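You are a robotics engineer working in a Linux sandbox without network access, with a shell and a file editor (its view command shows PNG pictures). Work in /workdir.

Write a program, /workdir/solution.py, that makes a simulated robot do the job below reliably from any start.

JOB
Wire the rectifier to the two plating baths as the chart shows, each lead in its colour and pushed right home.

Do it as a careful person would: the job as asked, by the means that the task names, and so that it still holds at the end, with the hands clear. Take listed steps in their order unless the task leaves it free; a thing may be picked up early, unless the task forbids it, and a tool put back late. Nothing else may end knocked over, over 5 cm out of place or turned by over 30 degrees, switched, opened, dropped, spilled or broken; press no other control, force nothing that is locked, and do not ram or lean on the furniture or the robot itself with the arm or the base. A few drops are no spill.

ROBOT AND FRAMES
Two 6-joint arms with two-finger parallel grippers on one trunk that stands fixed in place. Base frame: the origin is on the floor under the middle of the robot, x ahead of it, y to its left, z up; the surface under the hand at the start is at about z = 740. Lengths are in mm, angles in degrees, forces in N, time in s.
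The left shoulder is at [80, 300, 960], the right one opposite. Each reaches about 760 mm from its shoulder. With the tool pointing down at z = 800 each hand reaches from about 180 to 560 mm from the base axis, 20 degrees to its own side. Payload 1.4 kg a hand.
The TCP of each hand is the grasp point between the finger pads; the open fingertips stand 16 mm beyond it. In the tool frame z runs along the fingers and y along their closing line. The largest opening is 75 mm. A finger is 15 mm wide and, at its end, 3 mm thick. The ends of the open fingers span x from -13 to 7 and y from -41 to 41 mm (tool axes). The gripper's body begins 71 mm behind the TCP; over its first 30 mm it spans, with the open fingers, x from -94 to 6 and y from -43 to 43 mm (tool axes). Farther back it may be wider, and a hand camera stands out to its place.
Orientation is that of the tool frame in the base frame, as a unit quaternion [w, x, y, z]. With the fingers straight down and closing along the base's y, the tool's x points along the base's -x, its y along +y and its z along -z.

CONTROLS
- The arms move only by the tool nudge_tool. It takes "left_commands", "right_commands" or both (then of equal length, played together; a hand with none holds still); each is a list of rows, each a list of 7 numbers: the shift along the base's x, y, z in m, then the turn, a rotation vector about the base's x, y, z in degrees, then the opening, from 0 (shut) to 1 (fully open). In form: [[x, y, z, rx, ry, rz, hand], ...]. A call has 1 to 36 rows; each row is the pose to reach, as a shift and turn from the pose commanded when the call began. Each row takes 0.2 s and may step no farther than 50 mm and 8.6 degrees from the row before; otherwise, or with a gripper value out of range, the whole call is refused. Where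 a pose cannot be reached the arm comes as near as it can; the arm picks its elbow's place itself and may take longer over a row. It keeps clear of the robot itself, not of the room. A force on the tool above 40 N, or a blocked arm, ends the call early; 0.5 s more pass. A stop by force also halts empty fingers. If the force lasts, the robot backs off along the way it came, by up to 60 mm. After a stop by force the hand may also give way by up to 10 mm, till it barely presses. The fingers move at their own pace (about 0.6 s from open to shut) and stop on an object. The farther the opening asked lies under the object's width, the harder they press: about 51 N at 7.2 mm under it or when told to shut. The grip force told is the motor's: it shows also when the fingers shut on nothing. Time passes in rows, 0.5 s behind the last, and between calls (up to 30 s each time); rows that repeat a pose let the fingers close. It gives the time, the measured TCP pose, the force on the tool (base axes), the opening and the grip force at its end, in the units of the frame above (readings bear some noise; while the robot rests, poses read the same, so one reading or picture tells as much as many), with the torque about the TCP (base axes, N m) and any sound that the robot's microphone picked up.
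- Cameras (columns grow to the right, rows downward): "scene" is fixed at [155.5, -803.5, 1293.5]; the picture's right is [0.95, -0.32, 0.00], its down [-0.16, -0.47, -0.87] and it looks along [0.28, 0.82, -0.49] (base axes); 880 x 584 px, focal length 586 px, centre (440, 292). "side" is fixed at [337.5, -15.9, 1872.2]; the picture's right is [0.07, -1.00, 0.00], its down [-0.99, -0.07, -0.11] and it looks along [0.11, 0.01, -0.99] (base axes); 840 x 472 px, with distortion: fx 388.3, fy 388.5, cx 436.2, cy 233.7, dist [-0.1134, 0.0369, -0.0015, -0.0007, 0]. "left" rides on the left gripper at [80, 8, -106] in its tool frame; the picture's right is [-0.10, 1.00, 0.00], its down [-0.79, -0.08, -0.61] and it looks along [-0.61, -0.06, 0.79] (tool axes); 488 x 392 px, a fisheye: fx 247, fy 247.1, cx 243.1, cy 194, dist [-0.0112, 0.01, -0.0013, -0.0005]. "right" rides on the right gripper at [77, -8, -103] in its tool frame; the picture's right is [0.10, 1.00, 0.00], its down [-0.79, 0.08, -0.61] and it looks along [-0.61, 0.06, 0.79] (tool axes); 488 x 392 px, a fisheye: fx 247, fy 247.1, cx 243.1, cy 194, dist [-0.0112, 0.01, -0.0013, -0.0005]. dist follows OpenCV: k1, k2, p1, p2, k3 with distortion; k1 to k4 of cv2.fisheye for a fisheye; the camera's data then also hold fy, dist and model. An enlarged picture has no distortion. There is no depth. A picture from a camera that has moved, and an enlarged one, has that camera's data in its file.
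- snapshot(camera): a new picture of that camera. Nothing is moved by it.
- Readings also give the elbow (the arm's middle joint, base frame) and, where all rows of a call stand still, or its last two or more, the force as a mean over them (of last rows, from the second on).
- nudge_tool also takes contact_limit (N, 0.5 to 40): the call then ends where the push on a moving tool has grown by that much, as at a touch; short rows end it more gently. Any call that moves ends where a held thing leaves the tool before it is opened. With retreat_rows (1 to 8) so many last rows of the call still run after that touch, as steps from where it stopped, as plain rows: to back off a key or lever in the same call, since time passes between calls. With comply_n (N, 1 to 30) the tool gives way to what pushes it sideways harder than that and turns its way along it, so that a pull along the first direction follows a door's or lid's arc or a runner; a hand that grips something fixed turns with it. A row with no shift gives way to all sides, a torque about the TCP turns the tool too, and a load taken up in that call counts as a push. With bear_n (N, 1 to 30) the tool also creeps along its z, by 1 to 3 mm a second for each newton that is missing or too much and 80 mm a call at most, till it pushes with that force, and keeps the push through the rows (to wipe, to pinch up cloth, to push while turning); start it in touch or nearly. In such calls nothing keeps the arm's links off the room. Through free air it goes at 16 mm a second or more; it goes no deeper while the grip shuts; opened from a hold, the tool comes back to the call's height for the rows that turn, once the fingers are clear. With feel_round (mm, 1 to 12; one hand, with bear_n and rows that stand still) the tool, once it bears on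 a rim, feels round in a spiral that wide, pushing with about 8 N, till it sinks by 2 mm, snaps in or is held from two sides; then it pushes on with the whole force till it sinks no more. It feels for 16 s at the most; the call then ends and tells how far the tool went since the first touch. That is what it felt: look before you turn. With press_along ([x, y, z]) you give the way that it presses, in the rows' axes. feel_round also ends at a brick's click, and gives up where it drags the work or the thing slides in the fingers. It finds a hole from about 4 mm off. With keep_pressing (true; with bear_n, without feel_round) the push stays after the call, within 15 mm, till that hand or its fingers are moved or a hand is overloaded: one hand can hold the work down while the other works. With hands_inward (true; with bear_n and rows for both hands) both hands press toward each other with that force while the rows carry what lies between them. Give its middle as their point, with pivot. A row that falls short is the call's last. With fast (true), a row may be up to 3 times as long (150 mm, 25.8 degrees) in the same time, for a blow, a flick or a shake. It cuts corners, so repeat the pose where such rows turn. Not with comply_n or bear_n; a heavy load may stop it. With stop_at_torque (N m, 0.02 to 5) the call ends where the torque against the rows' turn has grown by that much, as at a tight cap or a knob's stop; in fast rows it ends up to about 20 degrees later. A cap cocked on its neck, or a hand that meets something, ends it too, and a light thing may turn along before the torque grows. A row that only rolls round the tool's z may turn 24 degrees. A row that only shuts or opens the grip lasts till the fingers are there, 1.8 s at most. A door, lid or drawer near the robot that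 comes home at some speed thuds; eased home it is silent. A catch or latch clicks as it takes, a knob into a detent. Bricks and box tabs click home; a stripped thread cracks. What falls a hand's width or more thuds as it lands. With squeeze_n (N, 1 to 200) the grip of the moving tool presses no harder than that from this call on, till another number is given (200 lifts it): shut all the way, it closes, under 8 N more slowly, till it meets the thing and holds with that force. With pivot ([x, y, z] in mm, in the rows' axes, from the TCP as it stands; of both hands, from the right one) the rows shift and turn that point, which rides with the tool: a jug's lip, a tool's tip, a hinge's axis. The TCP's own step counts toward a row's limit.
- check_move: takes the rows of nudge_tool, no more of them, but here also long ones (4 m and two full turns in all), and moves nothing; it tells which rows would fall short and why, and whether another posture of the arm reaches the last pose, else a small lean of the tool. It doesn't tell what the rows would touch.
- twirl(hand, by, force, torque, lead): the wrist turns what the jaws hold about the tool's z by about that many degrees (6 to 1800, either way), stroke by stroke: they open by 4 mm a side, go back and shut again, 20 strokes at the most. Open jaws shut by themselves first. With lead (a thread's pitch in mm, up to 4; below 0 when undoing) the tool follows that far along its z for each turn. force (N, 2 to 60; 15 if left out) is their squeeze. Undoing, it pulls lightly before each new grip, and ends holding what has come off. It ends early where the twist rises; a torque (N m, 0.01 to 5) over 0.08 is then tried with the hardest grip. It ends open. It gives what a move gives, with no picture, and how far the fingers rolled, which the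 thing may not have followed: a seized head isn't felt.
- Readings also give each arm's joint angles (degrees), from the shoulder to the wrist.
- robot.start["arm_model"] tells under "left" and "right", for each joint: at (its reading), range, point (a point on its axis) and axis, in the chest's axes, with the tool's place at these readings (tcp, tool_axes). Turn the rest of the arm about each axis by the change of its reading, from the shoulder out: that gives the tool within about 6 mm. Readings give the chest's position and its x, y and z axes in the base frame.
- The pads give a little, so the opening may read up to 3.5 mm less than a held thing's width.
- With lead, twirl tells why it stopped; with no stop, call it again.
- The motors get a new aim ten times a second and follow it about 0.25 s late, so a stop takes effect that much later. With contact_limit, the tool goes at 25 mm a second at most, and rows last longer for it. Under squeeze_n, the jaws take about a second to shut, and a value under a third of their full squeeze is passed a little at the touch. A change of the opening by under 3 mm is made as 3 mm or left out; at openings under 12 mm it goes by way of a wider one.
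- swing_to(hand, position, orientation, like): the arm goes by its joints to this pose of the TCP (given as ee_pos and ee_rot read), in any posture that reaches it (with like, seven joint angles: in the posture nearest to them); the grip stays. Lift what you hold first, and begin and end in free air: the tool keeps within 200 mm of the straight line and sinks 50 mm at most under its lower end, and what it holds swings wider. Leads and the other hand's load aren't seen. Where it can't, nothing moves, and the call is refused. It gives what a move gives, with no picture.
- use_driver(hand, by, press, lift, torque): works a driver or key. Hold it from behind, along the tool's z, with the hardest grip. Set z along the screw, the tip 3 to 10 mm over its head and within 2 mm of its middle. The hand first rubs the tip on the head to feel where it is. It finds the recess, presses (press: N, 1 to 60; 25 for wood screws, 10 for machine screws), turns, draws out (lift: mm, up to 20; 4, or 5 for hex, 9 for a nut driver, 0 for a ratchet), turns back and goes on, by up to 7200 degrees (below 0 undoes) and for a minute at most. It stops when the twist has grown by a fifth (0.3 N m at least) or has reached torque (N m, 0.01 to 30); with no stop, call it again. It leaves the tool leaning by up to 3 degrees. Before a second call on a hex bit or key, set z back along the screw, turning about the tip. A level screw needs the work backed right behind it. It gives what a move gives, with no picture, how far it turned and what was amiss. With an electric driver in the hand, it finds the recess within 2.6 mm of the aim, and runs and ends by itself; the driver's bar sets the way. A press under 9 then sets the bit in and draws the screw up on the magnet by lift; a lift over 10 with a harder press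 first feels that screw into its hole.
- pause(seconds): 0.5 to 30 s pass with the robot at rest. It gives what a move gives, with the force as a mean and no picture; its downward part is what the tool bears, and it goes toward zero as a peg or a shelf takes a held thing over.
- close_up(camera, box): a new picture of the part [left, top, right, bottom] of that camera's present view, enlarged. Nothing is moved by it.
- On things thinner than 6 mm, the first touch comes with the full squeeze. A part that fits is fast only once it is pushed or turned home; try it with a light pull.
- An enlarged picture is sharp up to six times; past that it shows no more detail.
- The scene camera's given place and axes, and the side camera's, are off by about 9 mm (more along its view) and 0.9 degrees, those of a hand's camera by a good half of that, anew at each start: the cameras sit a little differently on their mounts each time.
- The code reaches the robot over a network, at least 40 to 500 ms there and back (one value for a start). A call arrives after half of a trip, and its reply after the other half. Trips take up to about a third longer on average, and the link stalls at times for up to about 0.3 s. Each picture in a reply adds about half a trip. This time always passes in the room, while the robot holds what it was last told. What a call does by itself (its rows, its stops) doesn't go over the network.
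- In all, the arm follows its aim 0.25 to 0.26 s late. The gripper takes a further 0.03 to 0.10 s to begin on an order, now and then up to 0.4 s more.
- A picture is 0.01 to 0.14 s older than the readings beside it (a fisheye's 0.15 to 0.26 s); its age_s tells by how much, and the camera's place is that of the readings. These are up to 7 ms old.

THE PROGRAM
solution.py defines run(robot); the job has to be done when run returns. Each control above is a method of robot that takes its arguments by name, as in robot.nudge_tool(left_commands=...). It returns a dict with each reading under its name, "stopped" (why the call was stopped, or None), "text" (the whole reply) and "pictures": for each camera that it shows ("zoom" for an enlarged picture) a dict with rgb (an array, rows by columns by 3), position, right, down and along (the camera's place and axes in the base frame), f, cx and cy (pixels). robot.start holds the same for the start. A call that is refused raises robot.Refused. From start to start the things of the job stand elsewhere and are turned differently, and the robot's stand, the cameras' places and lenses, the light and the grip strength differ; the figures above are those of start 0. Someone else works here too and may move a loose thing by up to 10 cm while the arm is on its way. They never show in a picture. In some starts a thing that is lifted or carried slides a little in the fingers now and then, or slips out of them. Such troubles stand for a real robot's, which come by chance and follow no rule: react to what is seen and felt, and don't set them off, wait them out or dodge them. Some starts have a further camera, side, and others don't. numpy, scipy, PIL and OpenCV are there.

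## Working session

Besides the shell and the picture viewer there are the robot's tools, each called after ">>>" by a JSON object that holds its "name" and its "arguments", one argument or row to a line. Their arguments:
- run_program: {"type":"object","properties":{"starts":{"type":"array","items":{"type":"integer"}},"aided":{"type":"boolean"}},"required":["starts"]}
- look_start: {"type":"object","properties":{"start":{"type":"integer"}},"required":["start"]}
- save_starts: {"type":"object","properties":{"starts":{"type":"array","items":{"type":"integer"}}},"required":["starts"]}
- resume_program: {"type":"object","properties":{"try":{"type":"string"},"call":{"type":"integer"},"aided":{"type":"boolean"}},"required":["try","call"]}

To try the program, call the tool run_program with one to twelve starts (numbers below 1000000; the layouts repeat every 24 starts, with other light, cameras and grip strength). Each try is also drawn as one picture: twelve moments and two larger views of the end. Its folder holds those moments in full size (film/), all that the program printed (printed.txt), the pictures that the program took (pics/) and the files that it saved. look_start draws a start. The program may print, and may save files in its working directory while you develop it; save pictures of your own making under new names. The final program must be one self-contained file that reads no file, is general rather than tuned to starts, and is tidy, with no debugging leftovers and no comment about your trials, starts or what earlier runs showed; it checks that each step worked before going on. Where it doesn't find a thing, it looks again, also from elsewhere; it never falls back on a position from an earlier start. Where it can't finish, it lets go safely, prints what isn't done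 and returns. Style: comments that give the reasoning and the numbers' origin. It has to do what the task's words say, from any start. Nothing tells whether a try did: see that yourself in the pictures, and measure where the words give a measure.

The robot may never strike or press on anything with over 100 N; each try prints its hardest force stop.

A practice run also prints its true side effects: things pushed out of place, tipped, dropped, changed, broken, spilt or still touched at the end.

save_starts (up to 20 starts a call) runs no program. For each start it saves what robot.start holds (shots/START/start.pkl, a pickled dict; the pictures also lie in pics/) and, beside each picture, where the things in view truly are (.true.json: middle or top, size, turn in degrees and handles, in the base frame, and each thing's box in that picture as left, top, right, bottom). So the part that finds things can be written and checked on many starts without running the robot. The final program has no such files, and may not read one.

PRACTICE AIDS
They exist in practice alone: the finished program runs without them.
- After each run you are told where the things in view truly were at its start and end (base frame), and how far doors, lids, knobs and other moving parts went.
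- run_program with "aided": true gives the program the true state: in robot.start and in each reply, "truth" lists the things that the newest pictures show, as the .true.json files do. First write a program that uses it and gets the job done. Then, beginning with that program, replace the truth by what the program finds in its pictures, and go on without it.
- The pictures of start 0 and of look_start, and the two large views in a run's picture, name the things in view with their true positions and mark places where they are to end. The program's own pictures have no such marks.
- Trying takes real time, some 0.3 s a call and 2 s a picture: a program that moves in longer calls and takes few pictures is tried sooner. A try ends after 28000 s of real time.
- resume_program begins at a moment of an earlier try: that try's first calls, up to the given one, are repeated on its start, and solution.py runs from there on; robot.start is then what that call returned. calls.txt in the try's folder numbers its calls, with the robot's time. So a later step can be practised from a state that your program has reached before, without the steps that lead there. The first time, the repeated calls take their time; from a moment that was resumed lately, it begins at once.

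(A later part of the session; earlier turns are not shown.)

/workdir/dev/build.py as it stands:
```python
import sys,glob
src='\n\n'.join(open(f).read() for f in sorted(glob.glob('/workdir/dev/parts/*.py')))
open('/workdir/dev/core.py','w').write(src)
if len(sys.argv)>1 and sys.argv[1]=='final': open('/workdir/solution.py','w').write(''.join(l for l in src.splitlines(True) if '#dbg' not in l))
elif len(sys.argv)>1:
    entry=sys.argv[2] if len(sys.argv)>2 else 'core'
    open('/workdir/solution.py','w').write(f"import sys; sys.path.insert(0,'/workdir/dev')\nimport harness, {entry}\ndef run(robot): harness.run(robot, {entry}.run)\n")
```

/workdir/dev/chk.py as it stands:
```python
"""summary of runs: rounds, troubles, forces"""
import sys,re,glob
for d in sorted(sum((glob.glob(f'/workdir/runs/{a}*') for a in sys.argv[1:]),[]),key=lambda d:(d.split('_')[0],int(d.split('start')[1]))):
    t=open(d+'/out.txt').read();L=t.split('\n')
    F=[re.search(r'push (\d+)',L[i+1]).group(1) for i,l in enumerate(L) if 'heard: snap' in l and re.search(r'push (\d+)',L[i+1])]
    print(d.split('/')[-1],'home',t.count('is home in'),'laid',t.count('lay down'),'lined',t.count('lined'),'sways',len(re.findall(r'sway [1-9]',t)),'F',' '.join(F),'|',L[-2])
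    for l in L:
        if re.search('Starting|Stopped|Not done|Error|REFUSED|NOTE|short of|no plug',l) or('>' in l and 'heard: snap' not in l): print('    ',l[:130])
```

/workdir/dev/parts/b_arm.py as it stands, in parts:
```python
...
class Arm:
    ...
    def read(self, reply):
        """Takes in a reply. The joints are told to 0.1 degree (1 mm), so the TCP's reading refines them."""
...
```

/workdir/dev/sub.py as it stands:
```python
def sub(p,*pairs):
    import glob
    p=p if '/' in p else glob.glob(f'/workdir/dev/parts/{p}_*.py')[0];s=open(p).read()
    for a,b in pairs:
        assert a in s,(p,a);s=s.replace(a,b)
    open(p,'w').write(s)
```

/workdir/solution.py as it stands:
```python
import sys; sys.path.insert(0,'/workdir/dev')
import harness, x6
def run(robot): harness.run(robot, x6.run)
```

View /workdir/v/a.png

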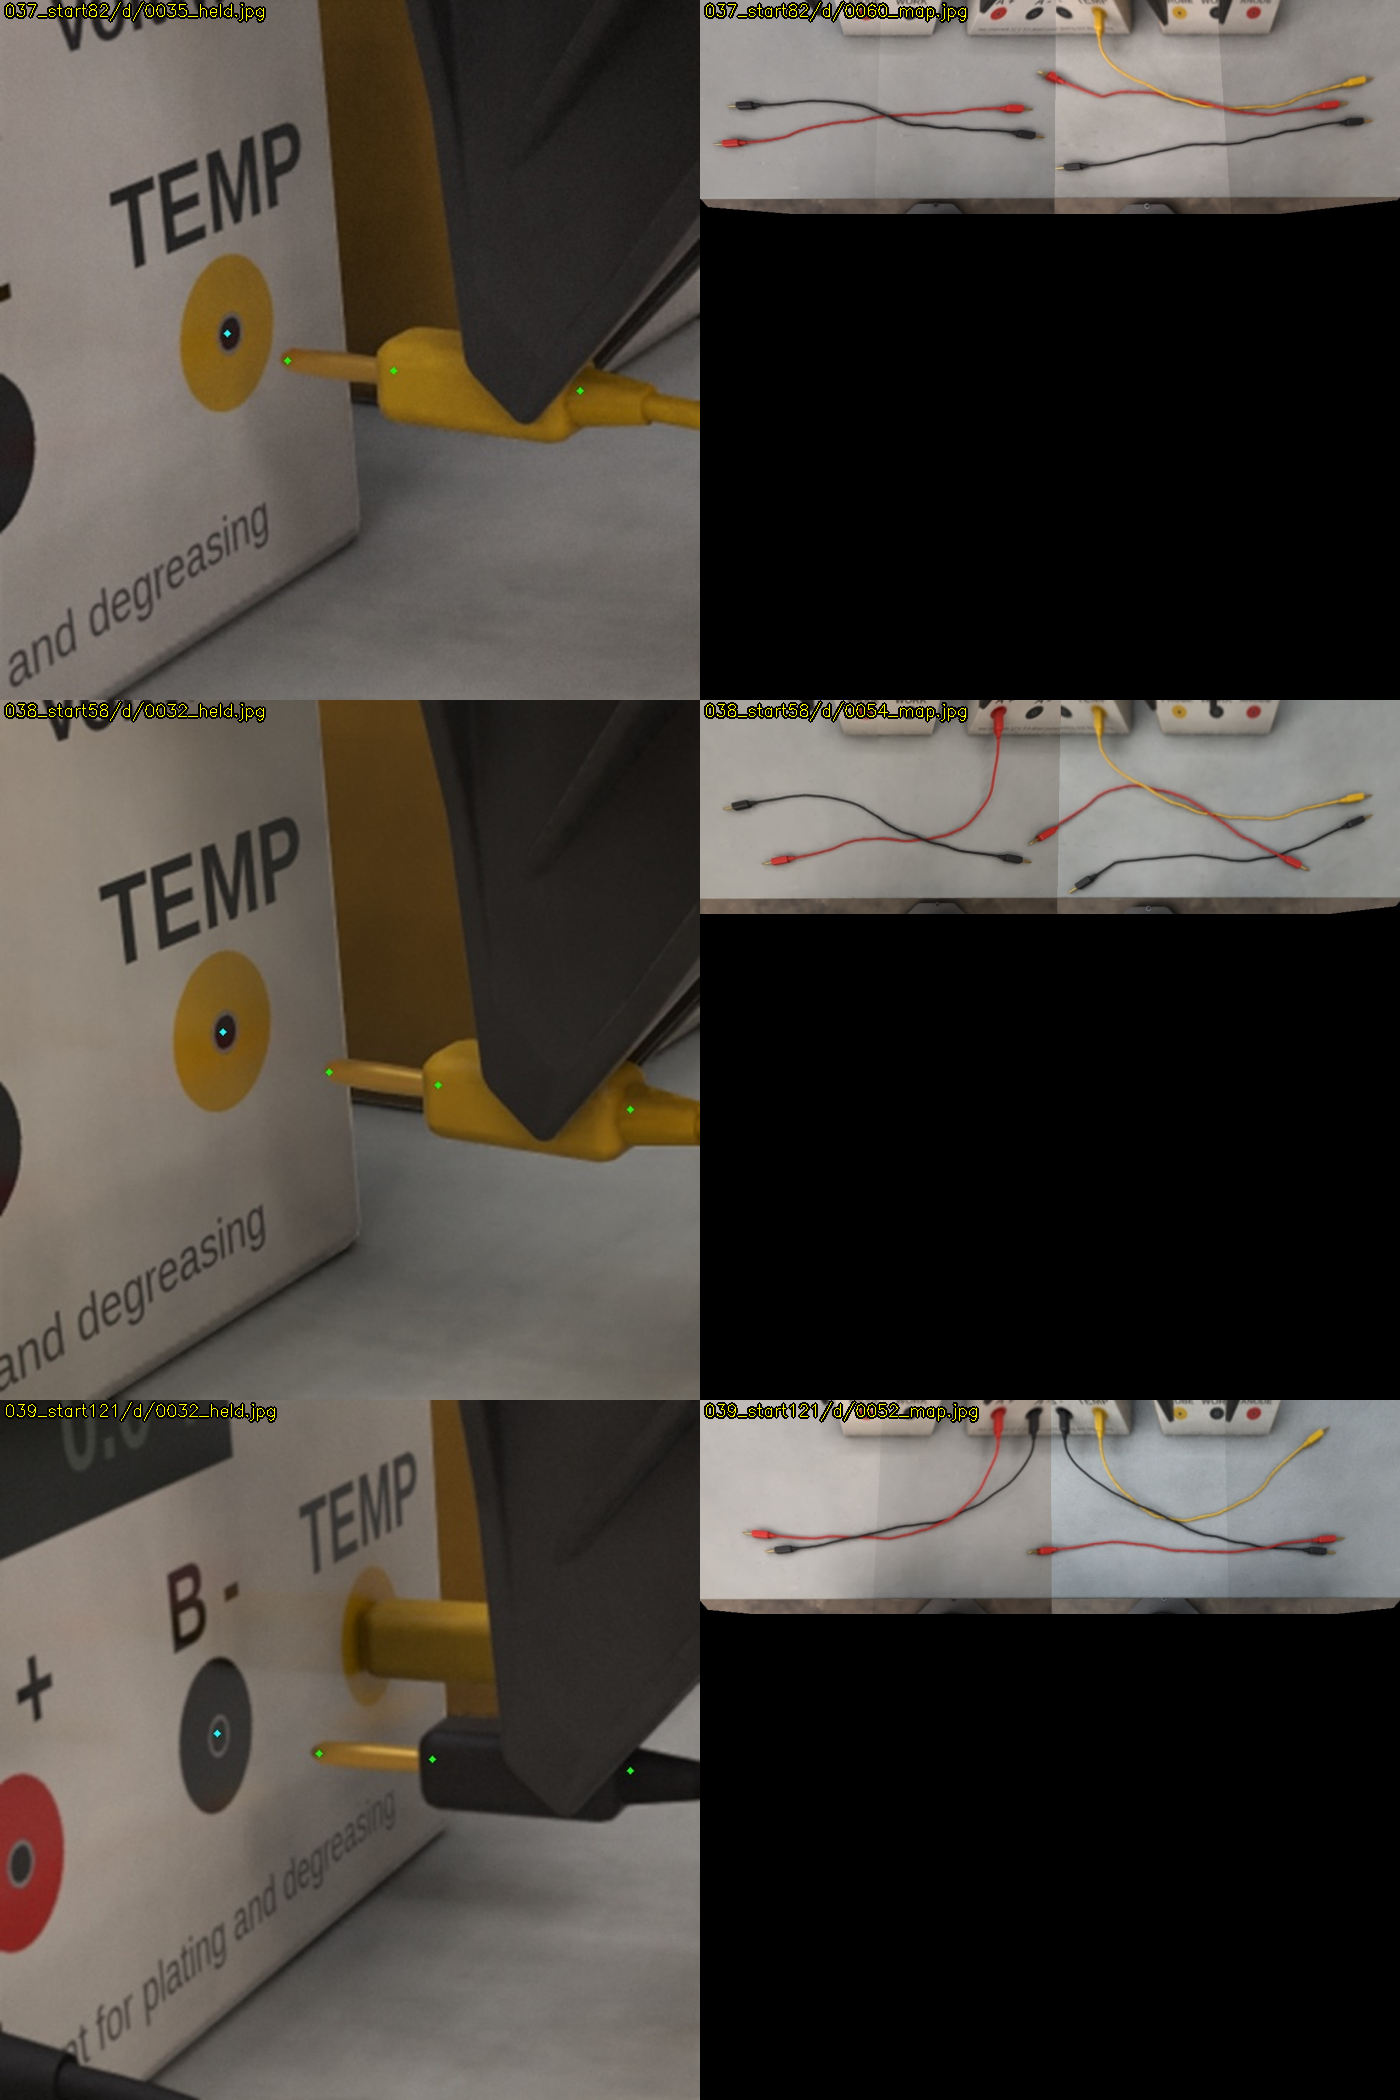

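```bash
cd /workdir/dev; python3 - <<'E'
from sub import sub
sub('h',('lift = 3.5 if','lift = 4.5 if'))
E
cd ..; python3 dev/build.py dev; rm -rf dev/keep/parts_040; cp -r dev/parts dev/keep/parts_040
```

```text
(no output)
```

>>> {"name": "run_program", "arguments": {
  "starts": [57,59,61,62,63,64,65,66,67,68,69,71],
  "aided": true
}}

```text
start 57: the program ran to its end; ended at 1114 s after 674 calls; force stops 0; side effects: none; picture: runs/040_start57/film.png
truly, at the start (base frame, mm): red lead middle [383.0, 127.0, 742.0]; red plug middle [356.0, 378.0, 746.0], turned 97.0 degrees; red plug middle [412.0, -123.0, 746.0], turned 49.0 degrees; black lead middle [264.0, 40.0, 742.0]; black plug middle [270.0, 291.0, 746.0], turned 25.0 degrees; black plug middle [256.0, -211.0, 746.0], turned 164.0 degrees; yellow lead middle [392.0, 78.0, 744.0]; yellow plug middle [458.0, 313.0, 746.0], turned 146.0 degrees; yellow plug middle [353.0, -158.0, 746.0], turned 173.0 degrees; black lead middle [277.0, -157.0, 743.0]; black plug middle [222.0, 85.0, 746.0], turned -66.0 degrees; black plug middle [296.0, -408.0, 746.0], turned 111.0 degrees; red lead middle [426.0, -5.0, 742.0]; red plug middle [397.0, 245.0, 746.0], turned 107.0 degrees; red plug middle [459.0, -255.0, 746.0], turned 91.0 degrees
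truly, at the end (base frame, mm): red lead middle [353.0, 207.0, 760.0]; red plug middle [479.0, 320.0, 785.0], turned 124.0 degrees; red plug middle [479.0, 112.0, 785.0], turned -123.0 degrees; black lead middle [352.0, 144.0, 761.0]; black plug middle [479.0, 250.0, 785.0], turned 53.0 degrees; black plug middle [479.0, 56.0, 785.0], turned 114.0 degrees; yellow lead middle [354.0, -199.0, 760.0]; yellow plug middle [479.0, -112.0, 785.0], turned -1.0 degrees; yellow plug middle [479.0, -237.0, 785.0], turned -134.0 degrees; black lead middle [356.0, -181.0, 764.0]; black plug middle [479.0, -56.0, 785.0], turned -56.0 degrees; black plug middle [479.0, -295.0, 785.0], turned 1.0 degrees; red lead middle [386.0, -179.0, 759.0]; red plug middle [479.0, 0.0, 785.0], turned -51.0 degrees; red plug middle [479.0, -353.0, 785.0], turned -65.0 degrees

start 59: the program ran to its end; ended at 1103 s after 667 calls; force stops 0; side effects: none; picture: runs/040_start59/film.png
truly, at the start (base frame, mm): red lead middle [379.0, 79.0, 743.0]; red plug middle [321.0, 324.0, 746.0], turned 99.0 degrees; red plug middle [443.0, -165.0, 746.0], turned -72.0 degrees; black lead middle [261.0, 40.0, 742.0]; black plug middle [240.0, 291.0, 746.0], turned 88.0 degrees; black plug middle [281.0, -211.0, 746.0], turned 77.0 degrees; yellow lead middle [440.0, -46.0, 743.0]; yellow plug middle [458.0, 199.0, 746.0], turned 116.0 degrees; yellow plug middle [426.0, -292.0, 746.0], turned -58.0 degrees; black lead middle [237.0, -178.0, 742.0]; black plug middle [225.0, 74.0, 746.0], turned 86.0 degrees; black plug middle [249.0, -430.0, 746.0], turned 75.0 degrees; red lead middle [416.0, -184.0, 743.0]; red plug middle [431.0, 62.0, 746.0], turned -81.0 degrees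; red plug middle [389.0, -432.0, 746.0], turned 14.0 degrees
truly, at the end (base frame, mm): red lead middle [353.0, 206.0, 760.0]; red plug middle [479.0, 320.0, 785.0], turned -133.0 degrees; red plug middle [479.0, 112.0, 785.0], turned -150.0 degrees; black lead middle [352.0, 143.0, 761.0]; black plug middle [479.0, 250.0, 785.0], turned -59.0 degrees; black plug middle [479.0, 56.0, 785.0], turned -151.0 degrees; yellow lead middle [358.0, -211.0, 759.0]; yellow plug middle [479.0, -112.0, 785.0], turned 27.0 degrees; yellow plug middle [479.0, -237.0, 785.0], turned 123.0 degrees; black lead middle [356.0, -181.0, 762.0]; black plug middle [479.0, -56.0, 785.0], turned -1.0 degrees; black plug middle [479.0, -295.0, 785.0], turned 146.0 degrees; red lead middle [383.0, -179.0, 764.0]; red plug middle [479.0, 0.0, 785.0], turned 36.0 degrees; red plug middle [479.0, -353.0, 785.0], turned 129.0 degrees

start 61: the program ran to its end; ended at 1127 s after 660 calls; force stops 0; side effects: none; picture: runs/040_start61/film.png
truly, at the start (base frame, mm): red lead middle [397.0, -34.0, 742.0]; red plug middle [405.0, 217.0, 746.0], turned 52.0 degrees; red plug middle [394.0, -284.0, 746.0], turned -63.0 degrees; black lead middle [370.0, 72.0, 743.0]; black plug middle [346.0, 323.0, 746.0], turned 99.0 degrees; black plug middle [398.0, -178.0, 746.0], turned -78.0 degrees; yellow lead middle [333.0, -5.0, 743.0]; yellow plug middle [317.0, 247.0, 746.0], turned 105.0 degrees; yellow plug middle [364.0, -253.0, 746.0], turned -74.0 degrees; black lead middle [235.0, -119.0, 742.0]; black plug middle [244.0, 133.0, 746.0], turned 82.0 degrees; black plug middle [226.0, -371.0, 746.0], turned 70.0 degrees; red lead middle [351.0, -124.0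, 743.0]; red plug middle [341.0, 127.0, 748.0], turned -175.0 degrees; red plug middle [363.0, -375.0, 746.0], turned 18.0 degrees
truly, at the end (base frame, mm): red lead middle [353.0, 209.0, 761.0]; red plug middle [479.0, 320.0, 785.0], turned -58.0 degrees; red plug middle [479.0, 112.0, 785.0], turned 117.0 degrees; black lead middle [352.0, 145.0, 760.0]; black plug middle [479.0, 250.0, 785.0], turned 104.0 degrees; black plug middle [479.0, 56.0, 785.0], turned 149.0 degrees; yellow lead middle [357.0, -205.0, 759.0]; yellow plug middle [479.0, -112.0, 785.0], turned 4.0 degrees; yellow plug middle [479.0, -237.0, 785.0], turned 122.0 degrees; black lead middle [365.0, -197.0, 763.0]; black plug middle [479.0, -56.0, 785.0], turned -37.0 degrees; black plug middle [479.0, -295.0, 785.0], turned 158.0 degrees; red lead middle [381.0, -176.0, 766.0]; red plug middle [479.0, 0.0, 785.0], turned 26.0 degrees; red plug middle [479.0, -353.0, 785.0], turned -43.0 degrees

start 62: the program ran to its end; ended at 1379 s after 702 calls; force stops 0; side effects: none; picture: runs/040_start62/film.png
truly, at the start (base frame, mm): red lead middle [425.0, 96.0, 742.0]; red plug middle [397.0, 346.0, 746.0], turned 93.0 degrees; red plug middle [468.0, -150.0, 746.0], turned 50.0 degrees; black lead middle [283.0, 44.0, 742.0]; black plug middle [289.0, 295.0, 746.0], turned 93.0 degrees; black plug middle [254.0, -207.0, 746.0], turned 78.0 degrees; yellow lead middle [438.0, -48.0, 743.0]; yellow plug middle [456.0, 194.0, 746.0], turned 125.0 degrees; yellow plug middle [426.0, -287.0, 746.0], turned -179.0 degrees; black lead middle [329.0, -60.0, 743.0]; black plug middle [385.0, 186.0, 746.0], turned 57.0 degrees; black plug middle [233.0, -291.0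, 746.0], turned -111.0 degrees; red lead middle [303.0, -151.0, 742.0]; red plug middle [322.0, 100.0, 746.0], turned 88.0 degrees; red plug middle [285.0, -402.0, 746.0], turned 83.0 degrees
truly, at the end (base frame, mm): red lead middle [353.0, 207.0, 761.0]; red plug middle [479.0, 320.0, 785.0], turned 11.0 degrees; red plug middle [479.0, 112.0, 785.0], turned -112.0 degrees; black lead middle [359.0, -188.0, 759.0]; black plug middle [479.0, -56.0, 785.0], turned 21.0 degrees; black plug middle [479.0, -295.0, 785.0], turned 126.0 degrees; yellow lead middle [349.0, -186.0, 761.0]; yellow plug middle [479.0, -112.0, 785.0], turned -47.0 degrees; yellow plug middle [479.0, -237.0, 785.0], turned 156.0 degrees; black lead middle [352.0, 145.0, 760.0]; black plug middle [479.0, 250.0, 785.0], turned 43.0 degrees; black plug middle [479.0, 56.0, 785.0], turned 138.0 degrees; red lead middle [386.0, -178.0, 761.0]; red plug middle [479.0, 0.0, 785.0], turned -31.0 degrees; red plug middle [479.0, -353.0, 785.0], turned 141.0 degrees

start 63: the program ran to its end; ended at 1353 s after 665 calls; force stops 0; side effects: none; picture: runs/040_start63/film.png
truly, at the start (base frame, mm): red lead middle [452.0, 140.0, 743.0]; red plug middle [443.0, 392.0, 746.0], turned 82.0 degrees; red plug middle [466.0, -111.0, 746.0], turned -57.0 degrees; black lead middle [322.0, 129.0, 743.0]; black plug middle [321.0, 380.0, 746.0], turned 16.0 degrees; black plug middle [326.0, -121.0, 746.0], turned 154.0 degrees; yellow lead middle [434.0, 9.0, 742.0]; yellow plug middle [424.0, 261.0, 746.0], turned 72.0 degrees; yellow plug middle [460.0, -241.0, 746.0], turned 73.0 degrees; black lead middle [300.0, -35.0, 743.0]; black plug middle [312.0, 216.0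, 746.0], turned -59.0 degrees; black plug middle [290.0, -286.0, 746.0], turned 7.0 degrees; red lead middle [464.0, 16.0, 743.0]; red plug middle [515.0, 260.0, 746.0], turned 138.0 degrees; red plug middle [423.0, -227.0, 746.0], turned 12.0 degrees
truly, at the end (base frame, mm): red lead middle [403.0, 306.0, 760.0]; red plug middle [529.0, 420.0, 785.0], turned -102.0 degrees; red plug middle [529.0, 212.0, 785.0], turned 169.0 degrees; black lead middle [402.0, 243.0, 761.0]; black plug middle [529.0, 350.0, 785.0], turned -67.0 degrees; black plug middle [529.0, 156.0, 785.0], turned -152.0 degrees; yellow lead middle [410.0, -108.0, 759.0]; yellow plug middle [529.0, -12.0, 785.0], turned -61.0 degrees; yellow plug middle [529.0, -137.0, 785.0], turned -120.0 degrees; black lead middle [407.0, -83.0, 762.0]; black plug middle [529.0, 44.0, 785.0], turned 52.0 degrees; black plug middle [529.0, -195.0, 785.0], turned -161.0 degrees; red lead middle [436.0, -80.0, 760.0]; red plug middle [529.0, 100.0, 785.0], turned 89.0 degrees; red plug middle [529.0, -253.0, 785.0], turned -76.0 degrees

start 64: the program ran to its end; ended at 1157 s after 671 calls; force stops 0; side effects: none; picture: runs/040_start64/film.png
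truly, at the start (base frame, mm): red lead middle [403.0, 27.0, 742.0]; red plug middle [388.0, 279.0, 746.0], turned 101.0 degrees; red plug middle [419.0, -224.0, 746.0], turned 72.0 degrees; black lead middle [307.0, -61.0, 742.0]; black plug middle [329.0, 189.0, 746.0], turned -10.0 degrees; black plug middle [278.0, -311.0, 746.0], turned 46.0 degrees; yellow lead middle [434.0, -214.0, 742.0]; yellow plug middle [452.0, 38.0, 746.0], turned 79.0 degrees; yellow plug middle [416.0, -465.0, 746.0], turned 91.0 degrees; black lead middle [231.0, -59.0, 742.0]; black plug middle [233.0, 193.0, 746.0], turned 83.0 degrees; black plug middle [229.0, -311.0, 746.0], turned 71.0 degrees; red lead middle [315.0, -209.0, 743.0]; red plug middle [313.0, 43.0, 746.0], turned -85.0 degrees; red plug middle [312.0, -461.0, 746.0], turned 78.0 degrees
truly, at the end (base frame, mm): red lead middle [353.0, 157.0, 760.0]; red plug middle [479.0, 270.0, 785.0], turned 168.0 degrees; red plug middle [479.0, 62.0, 785.0], turned -130.0 degrees; black lead middle [357.0, -235.0, 760.0]; black plug middle [479.0, -106.0, 785.0], turned 22.0 degrees; black plug middle [479.0, -345.0, 785.0], turned -134.0 degrees; yellow lead middle [360.0, -259.0, 759.0]; yellow plug middle [479.0, -162.0, 785.0], turned -18.0 degrees; yellow plug middle [479.0, -287.0, 785.0], turned -157.0 degrees; black lead middle [352.0, 94.0, 761.0]; black plug middle [479.0, 200.0, 785.0], turned 172.0 degrees; black plug middle [479.0, 6.0, 785.0], turned -154.0 degrees; red lead middle [383.0, -228.0, 767.0]; red plug middle [479.0, -50.0, 785.0], turned -35.0 degrees; red plug middle [479.0, -403.0, 785.0], turned -84.0 degrees

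start 65: the program ran to its end; ended at 1374 s after 670 calls; force stops 0; side effects: none; picture: runs/040_start65/film.png
truly, at the start (base frame, mm): red lead middle [449.0, 17.0, 742.0]; red plug middle [451.0, 269.0, 746.0], turned 97.0 degrees; red plug middle [447.0, -235.0, 746.0], turned 68.0 degrees; black lead middle [322.0, -73.0, 742.0]; black plug middle [319.0, 179.0, 746.0], turned 84.0 degrees; black plug middle [324.0, -325.0, 746.0], turned 72.0 degrees; yellow lead middle [495.0, -257.0, 742.0]; yellow plug middle [512.0, -6.0, 746.0], turned 79.0 degrees; yellow plug middle [478.0, -509.0, 746.0], turned 91.0 degrees; black lead middle [286.0, -248.0, 742.0]; black plug middle [275.0, 3.0, 746.0], turned 86.0 degrees; black plug middle [297.0, -500.0, 746.0], turned 74.0 degrees; red lead middle [371.0, -202.0, 742.0]; red plug middle [371.0, 50.0, 746.0], turned 98.0 degrees; red plug middle [372.0, -454.0, 746.0], turned 69.0 degrees
truly, at the end (base frame, mm): red lead middle [403.0, 107.0, 760.0]; red plug middle [529.0, 220.0, 785.0], turned -163.0 degrees; red plug middle [529.0, 12.0, 785.0], turned 163.0 degrees; black lead middle [402.0, 44.0, 761.0]; black plug middle [529.0, 150.0, 785.0], turned 51.0 degrees; black plug middle [529.0, -44.0, 785.0], turned 162.0 degrees; yellow lead middle [431.0, -317.0, 760.0]; yellow plug middle [529.0, -212.0, 785.0], turned -31.0 degrees; yellow plug middle [529.0, -337.0, 785.0], turned -134.0 degrees; black lead middle [408.0, -285.0, 760.0]; black plug middle [529.0, -156.0, 785.0], turned 11.0 degrees; black plug middle [529.0, -395.0, 785.0], turned 180.0 degrees; red lead middle [437.0, -285.0, 760.0]; red plug middle [529.0, -100.0, 785.0], turned -67.0 degrees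; red plug middle [529.0, -453.0, 785.0], turned -119.0 degrees

start 66: the program ran to its end; ended at 1089 s after 648 calls; force stops 0; side effects: none; picture: runs/040_start66/film.png
truly, at the start (base frame, mm): red lead middle [424.0, 33.0, 744.0]; red plug middle [451.0, 277.0, 746.0], turned 57.0 degrees; red plug middle [407.0, -206.0, 750.0], turned 169.0 degrees; black lead middle [369.0, 46.0, 742.0]; black plug middle [352.0, 297.0, 746.0], turned 85.0 degrees; black plug middle [386.0, -206.0, 746.0], turned 78.0 degrees; yellow lead middle [431.0, -196.0, 742.0]; yellow plug middle [432.0, 56.0, 746.0], turned 53.0 degrees; yellow plug middle [448.0, -447.0, 746.0], turned 96.0 degrees; black lead middle [307.0, -184.0, 742.0]; black plug middle [323.0, 67.0, 746.0], turned 80.0 degrees; black plug middle [291.0, -435.0, 746.0], turned 68.0 degrees; red lead middle [434.0, -152.0, 743.0]; red plug middle [486.0, 91.0, 746.0], turned 164.0 degrees; red plug middle [387.0, -394.0, 746.0], turned 74.0 degrees
truly, at the end (base frame, mm): red lead middle [403.0, 158.0, 760.0]; red plug middle [529.0, 270.0, 785.0], turned 160.0 degrees; red plug middle [529.0, 62.0, 785.0], turned 156.0 degrees; black lead middle [402.0, 93.0, 761.0]; black plug middle [529.0, 200.0, 785.0], turned -145.0 degrees; black plug middle [529.0, 6.0, 785.0], turned -142.0 degrees; yellow lead middle [407.0, -255.0, 759.0]; yellow plug middle [529.0, -162.0, 785.0], turned 1.0 degrees; yellow plug middle [529.0, -287.0, 785.0], turned 164.0 degrees; black lead middle [415.0, -247.0, 763.0]; black plug middle [529.0, -106.0, 785.0], turned -4.0 degrees; black plug middle [529.0, -345.0, 785.0], turned 147.0 degrees; red lead middle [431.0, -227.0, 766.0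]; red plug middle [529.0, -50.0, 785.0], turned -8.0 degrees; red plug middle [529.0, -403.0, 785.0], turned -163.0 degrees

start 67: the program ran to its end; ended at 1199 s after 672 calls; force stops 0; side effects: none; picture: runs/040_start67/film.png
truly, at the start (base frame, mm): red lead middle [428.0, 61.0, 742.0]; red plug middle [423.0, 313.0, 746.0], turned 90.0 degrees; red plug middle [404.0, -189.0, 746.0], turned 60.0 degrees; black lead middle [280.0, 42.0, 742.0]; black plug middle [276.0, 293.0, 746.0], turned 85.0 degrees; black plug middle [284.0, -210.0, 746.0], turned 73.0 degrees; yellow lead middle [444.0, -46.0, 742.0]; yellow plug middle [472.0, 205.0, 746.0], turned 65.0 degrees; yellow plug middle [444.0, -297.0, 746.0], turned 98.0 degrees; black lead middle [254.0, -51.0, 742.0]; black plug middle [243.0, 201.0, 746.0], turned 86.0 degrees; black plug middle [264.0, -302.0, 746.0], turned 74.0 degrees; red lead middle [398.0, -128.0, 742.0]; red plug middle [423.0, 123.0, 746.0], turned 79.0 degrees; red plug middle [375.0, -379.0, 746.0], turned 85.0 degrees
truly, at the end (base frame, mm): red lead middle [353.0, 257.0, 760.0]; red plug middle [479.0, 370.0, 785.0], turned 175.0 degrees; red plug middle [479.0, 162.0, 785.0], turned 138.0 degrees; black lead middle [352.0, 194.0, 761.0]; black plug middle [479.0, 300.0, 785.0], turned 17.0 degrees; black plug middle [479.0, 106.0, 785.0], turned -140.0 degrees; yellow lead middle [382.0, -170.0, 760.0]; yellow plug middle [479.0, -62.0, 785.0], turned 26.0 degrees; yellow plug middle [479.0, -187.0, 785.0], turned 131.0 degrees; black lead middle [358.0, -136.0, 760.0]; black plug middle [479.0, -6.0, 785.0], turned -39.0 degrees; black plug middle [479.0, -245.0, 785.0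], turned 164.0 degrees; red lead middle [388.0, -136.0, 760.0]; red plug middle [479.0, 50.0, 785.0], turned -4.0 degrees; red plug middle [479.0, -303.0, 785.0], turned 144.0 degrees

start 68: the program ran to its end; ended at 1189 s after 679 calls; force stops 0; side effects: none; picture: runs/040_start68/film.png
truly, at the start (base frame, mm): red lead middle [411.0, 117.0, 743.0]; red plug middle [405.0, 368.0, 746.0], turned 62.0 degrees; red plug middle [420.0, -135.0, 746.0], turned -88.0 degrees; black lead middle [253.0, -21.0, 742.0]; black plug middle [239.0, 229.0, 746.0], turned 58.0 degrees; black plug middle [298.0, -267.0, 746.0], turned 56.0 degrees; yellow lead middle [356.0, 8.0, 742.0]; yellow plug middle [365.0, 260.0, 746.0], turned 91.0 degrees; yellow plug middle [321.0, -242.0, 746.0], turned 76.0 degrees; black lead middle [257.0, -119.0, 743.0]; black plug middle [268.0, 132.0, 746.0], turned 42.0 degrees; black plug middle [246.0, -369.0, 746.0], turned -159.0 degrees; red lead middle [389.0, -131.0, 742.0]; red plug middle [445.0, 114.0, 746.0], turned -108.0 degrees; red plug middle [332.0, -376.0, 746.0], turned 14.0 degrees
truly, at the end (base frame, mm): red lead middle [353.0, 206.0, 760.0]; red plug middle [479.0, 320.0, 785.0], turned -64.0 degrees; red plug middle [479.0, 112.0, 785.0], turned 135.0 degrees; black lead middle [352.0, 142.0, 761.0]; black plug middle [479.0, 250.0, 785.0], turned -51.0 degrees; black plug middle [479.0, 56.0, 785.0], turned 122.0 degrees; yellow lead middle [382.0, -219.0, 760.0]; yellow plug middle [479.0, -112.0, 785.0], turned 24.0 degrees; yellow plug middle [479.0, -237.0, 785.0], turned -116.0 degrees; black lead middle [357.0, -185.0, 760.0]; black plug middle [479.0, -56.0,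 785.0], turned -42.0 degrees; black plug middle [479.0, -295.0, 785.0], turned -48.0 degrees; red lead middle [386.0, -185.0, 760.0]; red plug middle [479.0, 0.0, 785.0], turned -44.0 degrees; red plug middle [479.0, -353.0, 785.0], turned -64.0 degrees

start 69: the program ran to its end; ended at 1077 s after 661 calls; force stops 0; side effects: none; picture: runs/040_start69/film.png
truly, at the start (base frame, mm): red lead middle [400.0, 64.0, 742.0]; red plug middle [349.0, 310.0, 746.0], turned 110.0 degrees; red plug middle [450.0, -183.0, 746.0], turned 80.0 degrees; black lead middle [277.0, -30.0, 742.0]; black plug middle [294.0, 221.0, 746.0], turned 53.0 degrees; black plug middle [260.0, -282.0, 746.0], turned 65.0 degrees; yellow lead middle [401.0, -172.0, 742.0]; yellow plug middle [383.0, 79.0, 746.0], turned 87.0 degrees; yellow plug middle [420.0, -424.0, 746.0], turned 99.0 degrees; black lead middle [321.0, -30.0, 742.0]; black plug middle [335.0, 214.0, 746.0], turned 141.0 degrees; black plug middle [293.0, -277.0, 746.0], turned 33.0 degrees; red lead middle [343.0, -135.0, 743.0]; red plug middle [300.0, 110.0, 746.0], turned -41.0 degrees; red plug middle [359.0, -385.0, 746.0], turned 60.0 degrees
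truly, at the end (base frame, mm): red lead middle [353.0, 157.0, 760.0]; red plug middle [479.0, 270.0, 785.0], turned -152.0 degrees; red plug middle [479.0, 62.0, 785.0], turned 154.0 degrees; black lead middle [352.0, 94.0, 761.0]; black plug middle [479.0, 200.0, 785.0], turned -79.0 degrees; black plug middle [479.0, 6.0, 785.0], turned 179.0 degrees; yellow lead middle [362.0, -260.0, 759.0]; yellow plug middle [479.0, -162.0, 785.0], turned -50.0 degrees; yellow plug middle [479.0, -287.0, 785.0], turned 134.0 degrees; black lead middle [357.0, -236.0, 760.0]; black plug middle [479.0, -106.0, 785.0], turned 25.0 degrees; black plug middle [479.0, -345.0, 785.0], turned -141.0 degrees; red lead middle [383.0, -228.0, 767.0]; red plug middle [479.0, -50.0, 785.0], turned 34.0 degrees; red plug middle [479.0, -403.0, 785.0], turned -51.0 degrees

start 71: the program ran to its end; ended at 1124 s after 666 calls; force stops 0; side effects: none; picture: runs/040_start71/film.png
truly, at the start (base frame, mm): red lead middle [419.0, 48.0, 742.0]; red plug middle [386.0, 296.0, 746.0], turned -63.0 degrees; red plug middle [457.0, -199.0, 746.0], turned -4.0 degrees; black lead middle [252.0, -27.0, 742.0]; black plug middle [229.0, 224.0, 746.0], turned 5.0 degrees; black plug middle [273.0, -278.0, 746.0], turned 161.0 degrees; yellow lead middle [409.0, -159.0, 743.0]; yellow plug middle [446.0, 86.0, 746.0], turned 87.0 degrees; yellow plug middle [379.0, -405.0, 746.0], turned 95.0 degrees; black lead middle [290.0, -230.0, 743.0]; black plug middle [244.0, 18.0, 746.0], turned -79.0 degrees; black plug middle [334.0, -478.0, 746.0], turned 95.0 degrees; red lead middle [325.0, -99.0, 742.0]; red plug middle [326.0, 153.0, 746.0], turned 92.0 degrees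; red plug middle [324.0, -351.0, 746.0], turned 67.0 degrees
truly, at the end (base frame, mm): red lead middle [353.0, 157.0, 760.0]; red plug middle [479.0, 270.0, 785.0], turned -99.0 degrees; red plug middle [479.0, 62.0, 785.0], turned 118.0 degrees; black lead middle [352.0, 93.0, 761.0]; black plug middle [479.0, 200.0, 785.0], turned -71.0 degrees; black plug middle [479.0, 6.0, 785.0], turned 121.0 degrees; yellow lead middle [361.0, -261.0, 759.0]; yellow plug middle [479.0, -162.0, 785.0], turned 28.0 degrees; yellow plug middle [479.0, -287.0, 785.0], turned -148.0 degrees; black lead middle [357.0, -235.0, 761.0]; black plug middle [479.0, -106.0, 785.0], turned -53.0 degrees; black plug middle [479.0, -345.0, 785.0], turned -147.0 degrees; red lead middle [382.0, -229.0, 768.0]; red plug middle [479.0, -50.0, 785.0], turned 38.0 degrees; red plug middle [479.0, -403.0, 785.0], turned -58.0 degrees
```

```bash
cd /workdir; python3 dev/chk.py 040
```

```text
040_start57 home 20 laid 5 lined 10 sways 2 F 14 19 14 21 11 19 16 14 16 14 |  674 wall 1826 cpu 204
040_start59 home 20 laid 5 lined 10 sways 1 F 16 16 11 19 11 14 14 14 16 11 |  667 wall 1820 cpu 207
040_start61 home 20 laid 5 lined 10 sways 3 F 14 14 16 16 14 19 14 16 14 |  660 wall 1932 cpu 203
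040_start62 home 20 laid 6 lined 10 sways 3 F 16 14 11 19 14 16 14 14 14 14 |  702 wall 2082 cpu 227
040_start63 home 20 laid 5 lined 10 sways 1 F 19 14 14 14 14 16 11 14 19 14 |  665 wall 1978 cpu 209
040_start64 home 20 laid 5 lined 10 sways 2 F 14 11 16 14 14 21 21 16 11 16 |  671 wall 1818 cpu 194
040_start65 home 20 laid 5 lined 10 sways 3 F 16 11 11 19 16 14 14 11 19 11 |  670 wall 1917 cpu 179
040_start66 home 20 laid 5 lined 10 sways 0 F 16 14 11 14 16 14 14 11 21 16 |  648 wall 1832 cpu 203
040_start67 home 20 laid 5 lined 10 sways 1 F 21 14 14 21 14 14 16 16 19 14 |  672 wall 1833 cpu 199
040_start68 home 20 laid 5 lined 10 sways 3 F 14 16 16 16 16 16 14 14 11 14 |  679 wall 1844 cpu 191
      464    > stopped in row 6 (right hand): the arm was blocked; the commanded pose is now the measured one
      555    > stopped in row 6 (right hand): the arm was blocked; the commanded pose is now the measured one
      639    > stopped in row 6 (right hand): the arm was blocked; the commanded pose is now the measured one
040_start69 home 20 laid 5 lined 10 sways 1 F 14 21 16 14 14 19 16 14 19 16 |  661 wall 1746 cpu 189
040_start71 home 20 laid 5 lined 10 sways 2 F 16 14 11 14 16 14 14 16 14 14 |  666 wall 1904 cpu 208
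```

```bash
cd /workdir; for r in "457 468" "549 559" "633 643"; do dev/s 040 68 $r 100; echo; done; grep -h ' out ' runs/040*/out.txt | sed 's/.*\[//;s/\]//' | awk -F, '{print $NF}' | sort -n | uniq -c | awk '{printf "%s:%s ",$2,$1}'; echo; grep -c ' 4.5$' runs/040*/out.txt | cut -d: -f2 | tr '\n' ' '; grep ' lag ' runs/040*/out.txt
```

```text
 458    lined [-3.36  0.05 -0.3 ]
 459    touch [ 7.23 -2.35  0.87]
 459    in  right [ 7.23 -2.35  0.87]
 461    push 11.5 [14.31 -1.98  3.21] [-0.07  0.05  0.01]
 462    push 14.0 [16.35 -3.06  4.33] [-0.07  0.08  0.04]
 463    > heard: snap
 463    push 16.5 [19.48 -3.09  5.16] [-0.08  0.06 -0.1 ]
 464    > stopped in row 6 (right hand): the arm was blocked; the commanded pose is now the measured
 464 The push at gold probe was broken off: the right hand's move ended early (stopped in row 6 (rig
 468    out gold probe [-0.1]
 468 The yellow plug is home in gold probe.


 549    lined [-2.96 -0.6  -0.29]
 550    touch [ 6.44 -1.3   0.43]
 550    in  right [ 6.44 -1.3   0.43]
 552    push 11.5 [14.4  -0.36  2.92] [-0.09  0.07  0.  ]
 553    > heard: snap
 553    push 14.0 [17.68 -0.84  4.32] [0.02 0.13 0.02]
 554    push 16.5 [19.12 -1.22  4.33] [ 0.03  0.09 -0.03]
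 555    > stopped in row 6 (right hand): the arm was blocked; the commanded pose is now the measured
 555 The push at gold work was broken off: the right hand's move ended early (stopped in row 6 (righ
 559    out gold work [-0.6]
 559 The black plug is home in gold work.


 634    lined [-1.74  0.02  0.9 ]
 635    touch [ 7.65 -1.    0.85]
 635    in  right [ 7.65 -1.    0.85]
 637    push 11.5 [16.05  0.66  2.81] [ 0.01  0.13 -0.09]
 638    > heard: snap
 638    push 14.0 [19.42  1.75  3.5 ] [ 0.08  0.01 -0.11]
 639    > stopped in row 6 (right hand): the arm was blocked; the commanded pose is now the measured
 639 The push at gold anode was broken off: the right hand's move ended early (stopped in row 6 (rig
 643    out gold anode [-0.1]
 643 The red plug is home in gold anode.


-1.3:2 -0.8:1 -0.6:16 -0.4:19 -0.3:28 -0.1:51 0.1:23 0.2:34 0.4:41 0.6:9 0.7:11 0.9:5 
0 1 1 2 1 0 0 0 1 0 0 1 runs/040_start63/out.txt: 246    lag 6.4
```

```bash
cd /workdir; python3 dev/build.py final; cp solution.py dev/keep/solution_040.py; wc solution.py; awk 'length>120{print FNR": "length}' solution.py; grep -n -i 'dbg\|truth\|open(\|trial\|start [0-9]\|earlier run' solution.py; python3 - <<'E'
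import ast,collections,re
s=open('/workdir/solution.py').read();t=ast.parse(s)
loads=collections.Counter();stores={}
for n in ast.walk(t):
    if isinstance(n,ast.Name): (loads.update([n.id]) if isinstance(n.ctx,ast.Load) else stores.setdefault(n.id,n.lineno))
    elif isinstance(n,ast.Attribute): (loads.update([n.attr]) if isinstance(n.ctx,ast.Load) else stores.setdefault(n.attr,n.lineno))
    elif isinstance(n,(ast.FunctionDef,ast.ClassDef)): stores.setdefault(n.name,n.lineno)
    elif isinstance(n,ast.alias): stores.setdefault((n.asname or n.name),0)
print('unused',[(k,v) for k,v in stores.items() if not loads[k]])
for f in ast.walk(t):
    if isinstance(f,ast.FunctionDef):
        l={n.id for n in ast.walk(f) if isinstance(n,ast.Name) and isinstance(n.ctx,ast.Load)}
        u=[x for x in {n.id for n in ast.walk(f) if isinstance(n,ast.Name) and isinstance(n.ctx,ast.Store)}|{a.arg for a in f.args.args} if x not in l and x not in('_','self')]
        if u: print(f.name,u)
E
sed -n 1,149p dev/parts/b_arm.py
```

```text
 1759 11611 92806 solution.py
unused [('__init__', 119), ('torque', 264), ('_', 307)]
# ---------------------------------------------------------------------------------------------------
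# Cameras and arms
# ---------------------------------------------------------------------------------------------------
class View:
    """A picture of a hand camera (fisheye or enlarged) with the camera's place and axes."""

    def __init__(self, picture, place, axes):
        self.rgb = picture["rgb"]
        self.place, self.axes = place, axes
        self.focal = np.array([picture["f"], picture.get("fy", picture["f"])])
        self.centre = np.array([picture["cx"], picture["cy"]])
        self.fisheye = picture["dist"] if picture.get("model") == "fisheye" else None

    def _stretch(self, angle):
        return 1 + sum(k * angle ** (2 * i + 2) for i, k in enumerate(self.fisheye))

    def project(self, points):
        local = (np.asarray(points, float) - self.place) @ self.axes
        if self.fisheye is None:
            scale = 1 / np.maximum(local[..., 2], 1e-3)
        else:
            off_axis = np.hypot(local[..., 0], local[..., 1]) + 1e-9
            angle = np.arctan2(off_axis, local[..., 2])
            scale = angle * self._stretch(angle) / off_axis
        return local[..., :2] * scale[..., None] * self.focal + self.centre

    def shows(self, points):
        pixels = self.project(points)
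        return bool(np.all(pixels > 0) and np.all(pixels < self.rgb.shape[1::-1]))

    def bearing(self, pixels):
        """The unit rays through pixels, in the camera's own axes."""
        x = (np.asarray(pixels, float) - self.centre) / self.focal
        radius = np.linalg.norm(x, axis=-1, keepdims=True) + 1e-9
        angle = np.arctan(radius)
        if self.fisheye is not None:
            for _ in range(5):
                angle = radius / self._stretch(angle)
        return np.concatenate([x * np.sin(angle) / radius, np.cos(angle)], -1)

    def meet(self, pixels, point, normal):
        """Where the rays through pixels meet a plane; those that point away from it end far off."""
        rays = self.bearing(pixels) @ self.axes.T
        gap = (point - self.place) @ normal
        return self.place + rays * (abs(gap) / np.maximum(np.sign(gap) * rays @ normal, 1e-3))[..., None]

    def sample(self, points, image=None):
        """The picture (or another image of its size) read at a grid of points; 0 outside it."""
        pixels = self.project(points).astype(np.float32)
        image = self.rgb if image is None else image
        return cv2.remap(image.astype(np.float32), pixels[..., 0], pixels[..., 1], cv2.INTER_LINEAR)


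class Chain:
    """The nominal kinematics of one arm, from robot.start["arm_model"]."""

    JOINTS = [0, 1, 3, 4, 5, 6]     # the third of the seven readings belongs to no moving joint

    def __init__(self, model, chest):
        self.at = np.radians(model["at"])[self.JOINTS]
        self.range = np.radians(model["range"])[self.JOINTS]
        self.points = np.array(model["point"])[self.JOINTS] + chest
        self.axes = unit(np.array(model["axis"])[self.JOINTS])
        self.tcp = np.array(model["tcp"]) + chest
        self.tool = Rotation.from_matrix(np.array(model["tool_axes"]).T).as_matrix()

        # The last two axes cross in the wrist, and the three before them are parallel. So the arm
        # is a plane linkage on a turntable, which can be solved in closed form.
        base, shoulder, elbow, knuckle = self.points[:4]
        wrist = self.points[5] + self.axes[5] * ((self.points[4] - self.points[5]) @ self.axes[5])
        self.wrist = self.tool.T @ (wrist - self.tcp)
        self.links = distance(elbow, shoulder), distance(knuckle, elbow), distance(wrist, knuckle)
        self.shoulder = distance(shoulder[:2], base[:2]), shoulder[2]
        self.zero = self._angles(self.tcp, self.tool)
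        across, back = unit(np.cross(UP, wrist - base)), -self.tool[:, 2]
        self.signs = np.sign(np.sum(self.axes * [UP, across, across, across, np.cross(across, back), back], 1))
        self.range[2, 0] = self.at[2] - self.zero[2] + np.radians(15)     # the elbow is never quite stretched

    def forward(self, q):
        """The TCP, the tool's axes, and a point and the direction of each joint's axis."""
        rotation, shift, points, axes = np.eye(3), np.zeros(3), [], []
        for point, axis, angle in zip(self.points, self.axes, q - self.at):
            points.append(rotation @ point + shift)
            axes.append(rotation @ axis)
            rotation = rotation @ turn(axis * angle)
            shift = points[-1] - rotation @ point
        return rotation @ self.tcp + shift, rotation @ self.tool, np.array(points), np.array(axes)

    def jacobian(self, q):
        tcp, _, points, axes = self.forward(q)
        return np.vstack([np.cross(axes, tcp - points).T, axes.T])

    def _angles(self, tcp, tool):
        upper, fore, hand = self.links
        wrist = tcp + tool @ self.wrist
        out = wrist - self.points[0]
        swing = np.arctan2(out[1], out[0])
        m = turn([0, 0, -swing]) @ tool @ TOOL_DOWN
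        pitch, yaw, roll = np.arctan2(m[0, 2], m[2, 2]), np.arcsin(-m[1, 2]), np.arctan2(m[1, 0], m[1, 1])
        r = np.hypot(out[0], out[1]) + hand * np.sin(pitch) - self.shoulder[0]
        z = wrist[2] + hand * np.cos(pitch) - self.shoulder[1]
        bend = np.arccos(np.clip((r * r + z * z - upper ** 2 - fore ** 2) / (2 * upper * fore), -1, 1))
        lean = np.arctan2(r, z) - np.arctan2(fore * np.sin(bend), upper + fore * np.cos(bend))
        return np.array([swing, lean, bend, pitch - lean - bend, yaw, roll])

    def inverse(self, tcp, tool):
        return self.at + self.signs * (self._angles(np.asarray(tcp, float), tool) - self.zero)

    def margin(self, tcp, tool):
        """Degrees left to the nearest joint stop at this pose; below 0 it is out of reach."""
        q = self.inverse(tcp, tool)
        return float(np.degrees(np.minimum(q - self.range[:, 0], self.range[:, 1] - q).min()))


# The joints' readings, and which side (-1 to 1) of its play the first joint rests against. The other
# joints are held to one side by gravity.
Posture = namedtuple("Posture", "q play")


class Arm:
    """One arm with its camera. Poses given to it and by it are true ones, as far as it is calibrated."""

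    # Measured by ramping each joint's command to and fro in free air: how far a joint trails its
    # command through friction, how far it hangs off it, and the first joint's play to each side.
    FRICTION = np.radians([0.22, 0.75, 0.55, 0.35, 0.40, 0.40])
    DROOP = np.radians([0.0, -0.08, -0.15, 0.05, 0.0, 0.0])
    PLAY = np.radians(0.15)
    # N mm per radian of lag; with these a push against a wall leaves the readings where they are.
    STIFFNESS = 1000.0 * np.array([75, 75, 75, 9.4, 9.4, 9.4])

    # The calibration's unknowns and the spread expected of each: joint offsets, sag (per m of lever
    # of the hand's weight), the base's shift and turn, the camera's shift and turn on its mount.
    SPREAD = np.r_[[0.02] * 3, [0.045] * 3, [0.0, 0.02, 0.02, 0.06, 0.06, 0.0], [12, 8, 8], [0.006, 0.02, 0.006],
                   [8] * 3, [0.009] * 3]
    USUAL_SAG = np.array([0.0, 0.02, 0.015, 0.04, 0.11, 0.0])
    # The corners of the open fingers that stand out in the hand's own camera, in tool axes.
    FINGERTIPS = np.array([[7.0, 39.65, 16.0], [7.0, -39.65, 16.0]])

    def __init__(self, rig, hand):
        start = rig.robot.start
        self.rig, self.hand = rig, hand
        self.side = 1 if hand == "left" else -1
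        self.chain = Chain(start["arm_model"][hand], np.array(start["chest position"]))
        self.lens = start["pictures"][hand]
        self.mount = (self.chain.tool.T @ (self.lens["position"] - self.chain.tcp),
                      self.chain.tool.T @ np.array([self.lens[k] for k in ("right", "down", "along")]).T)
        self.errors = np.zeros(len(self.SPREAD))
        self.posture = Posture(self.chain.at, 0.0)
        self.command = self.chain.at    # the joint angles of the pose last commanded
```

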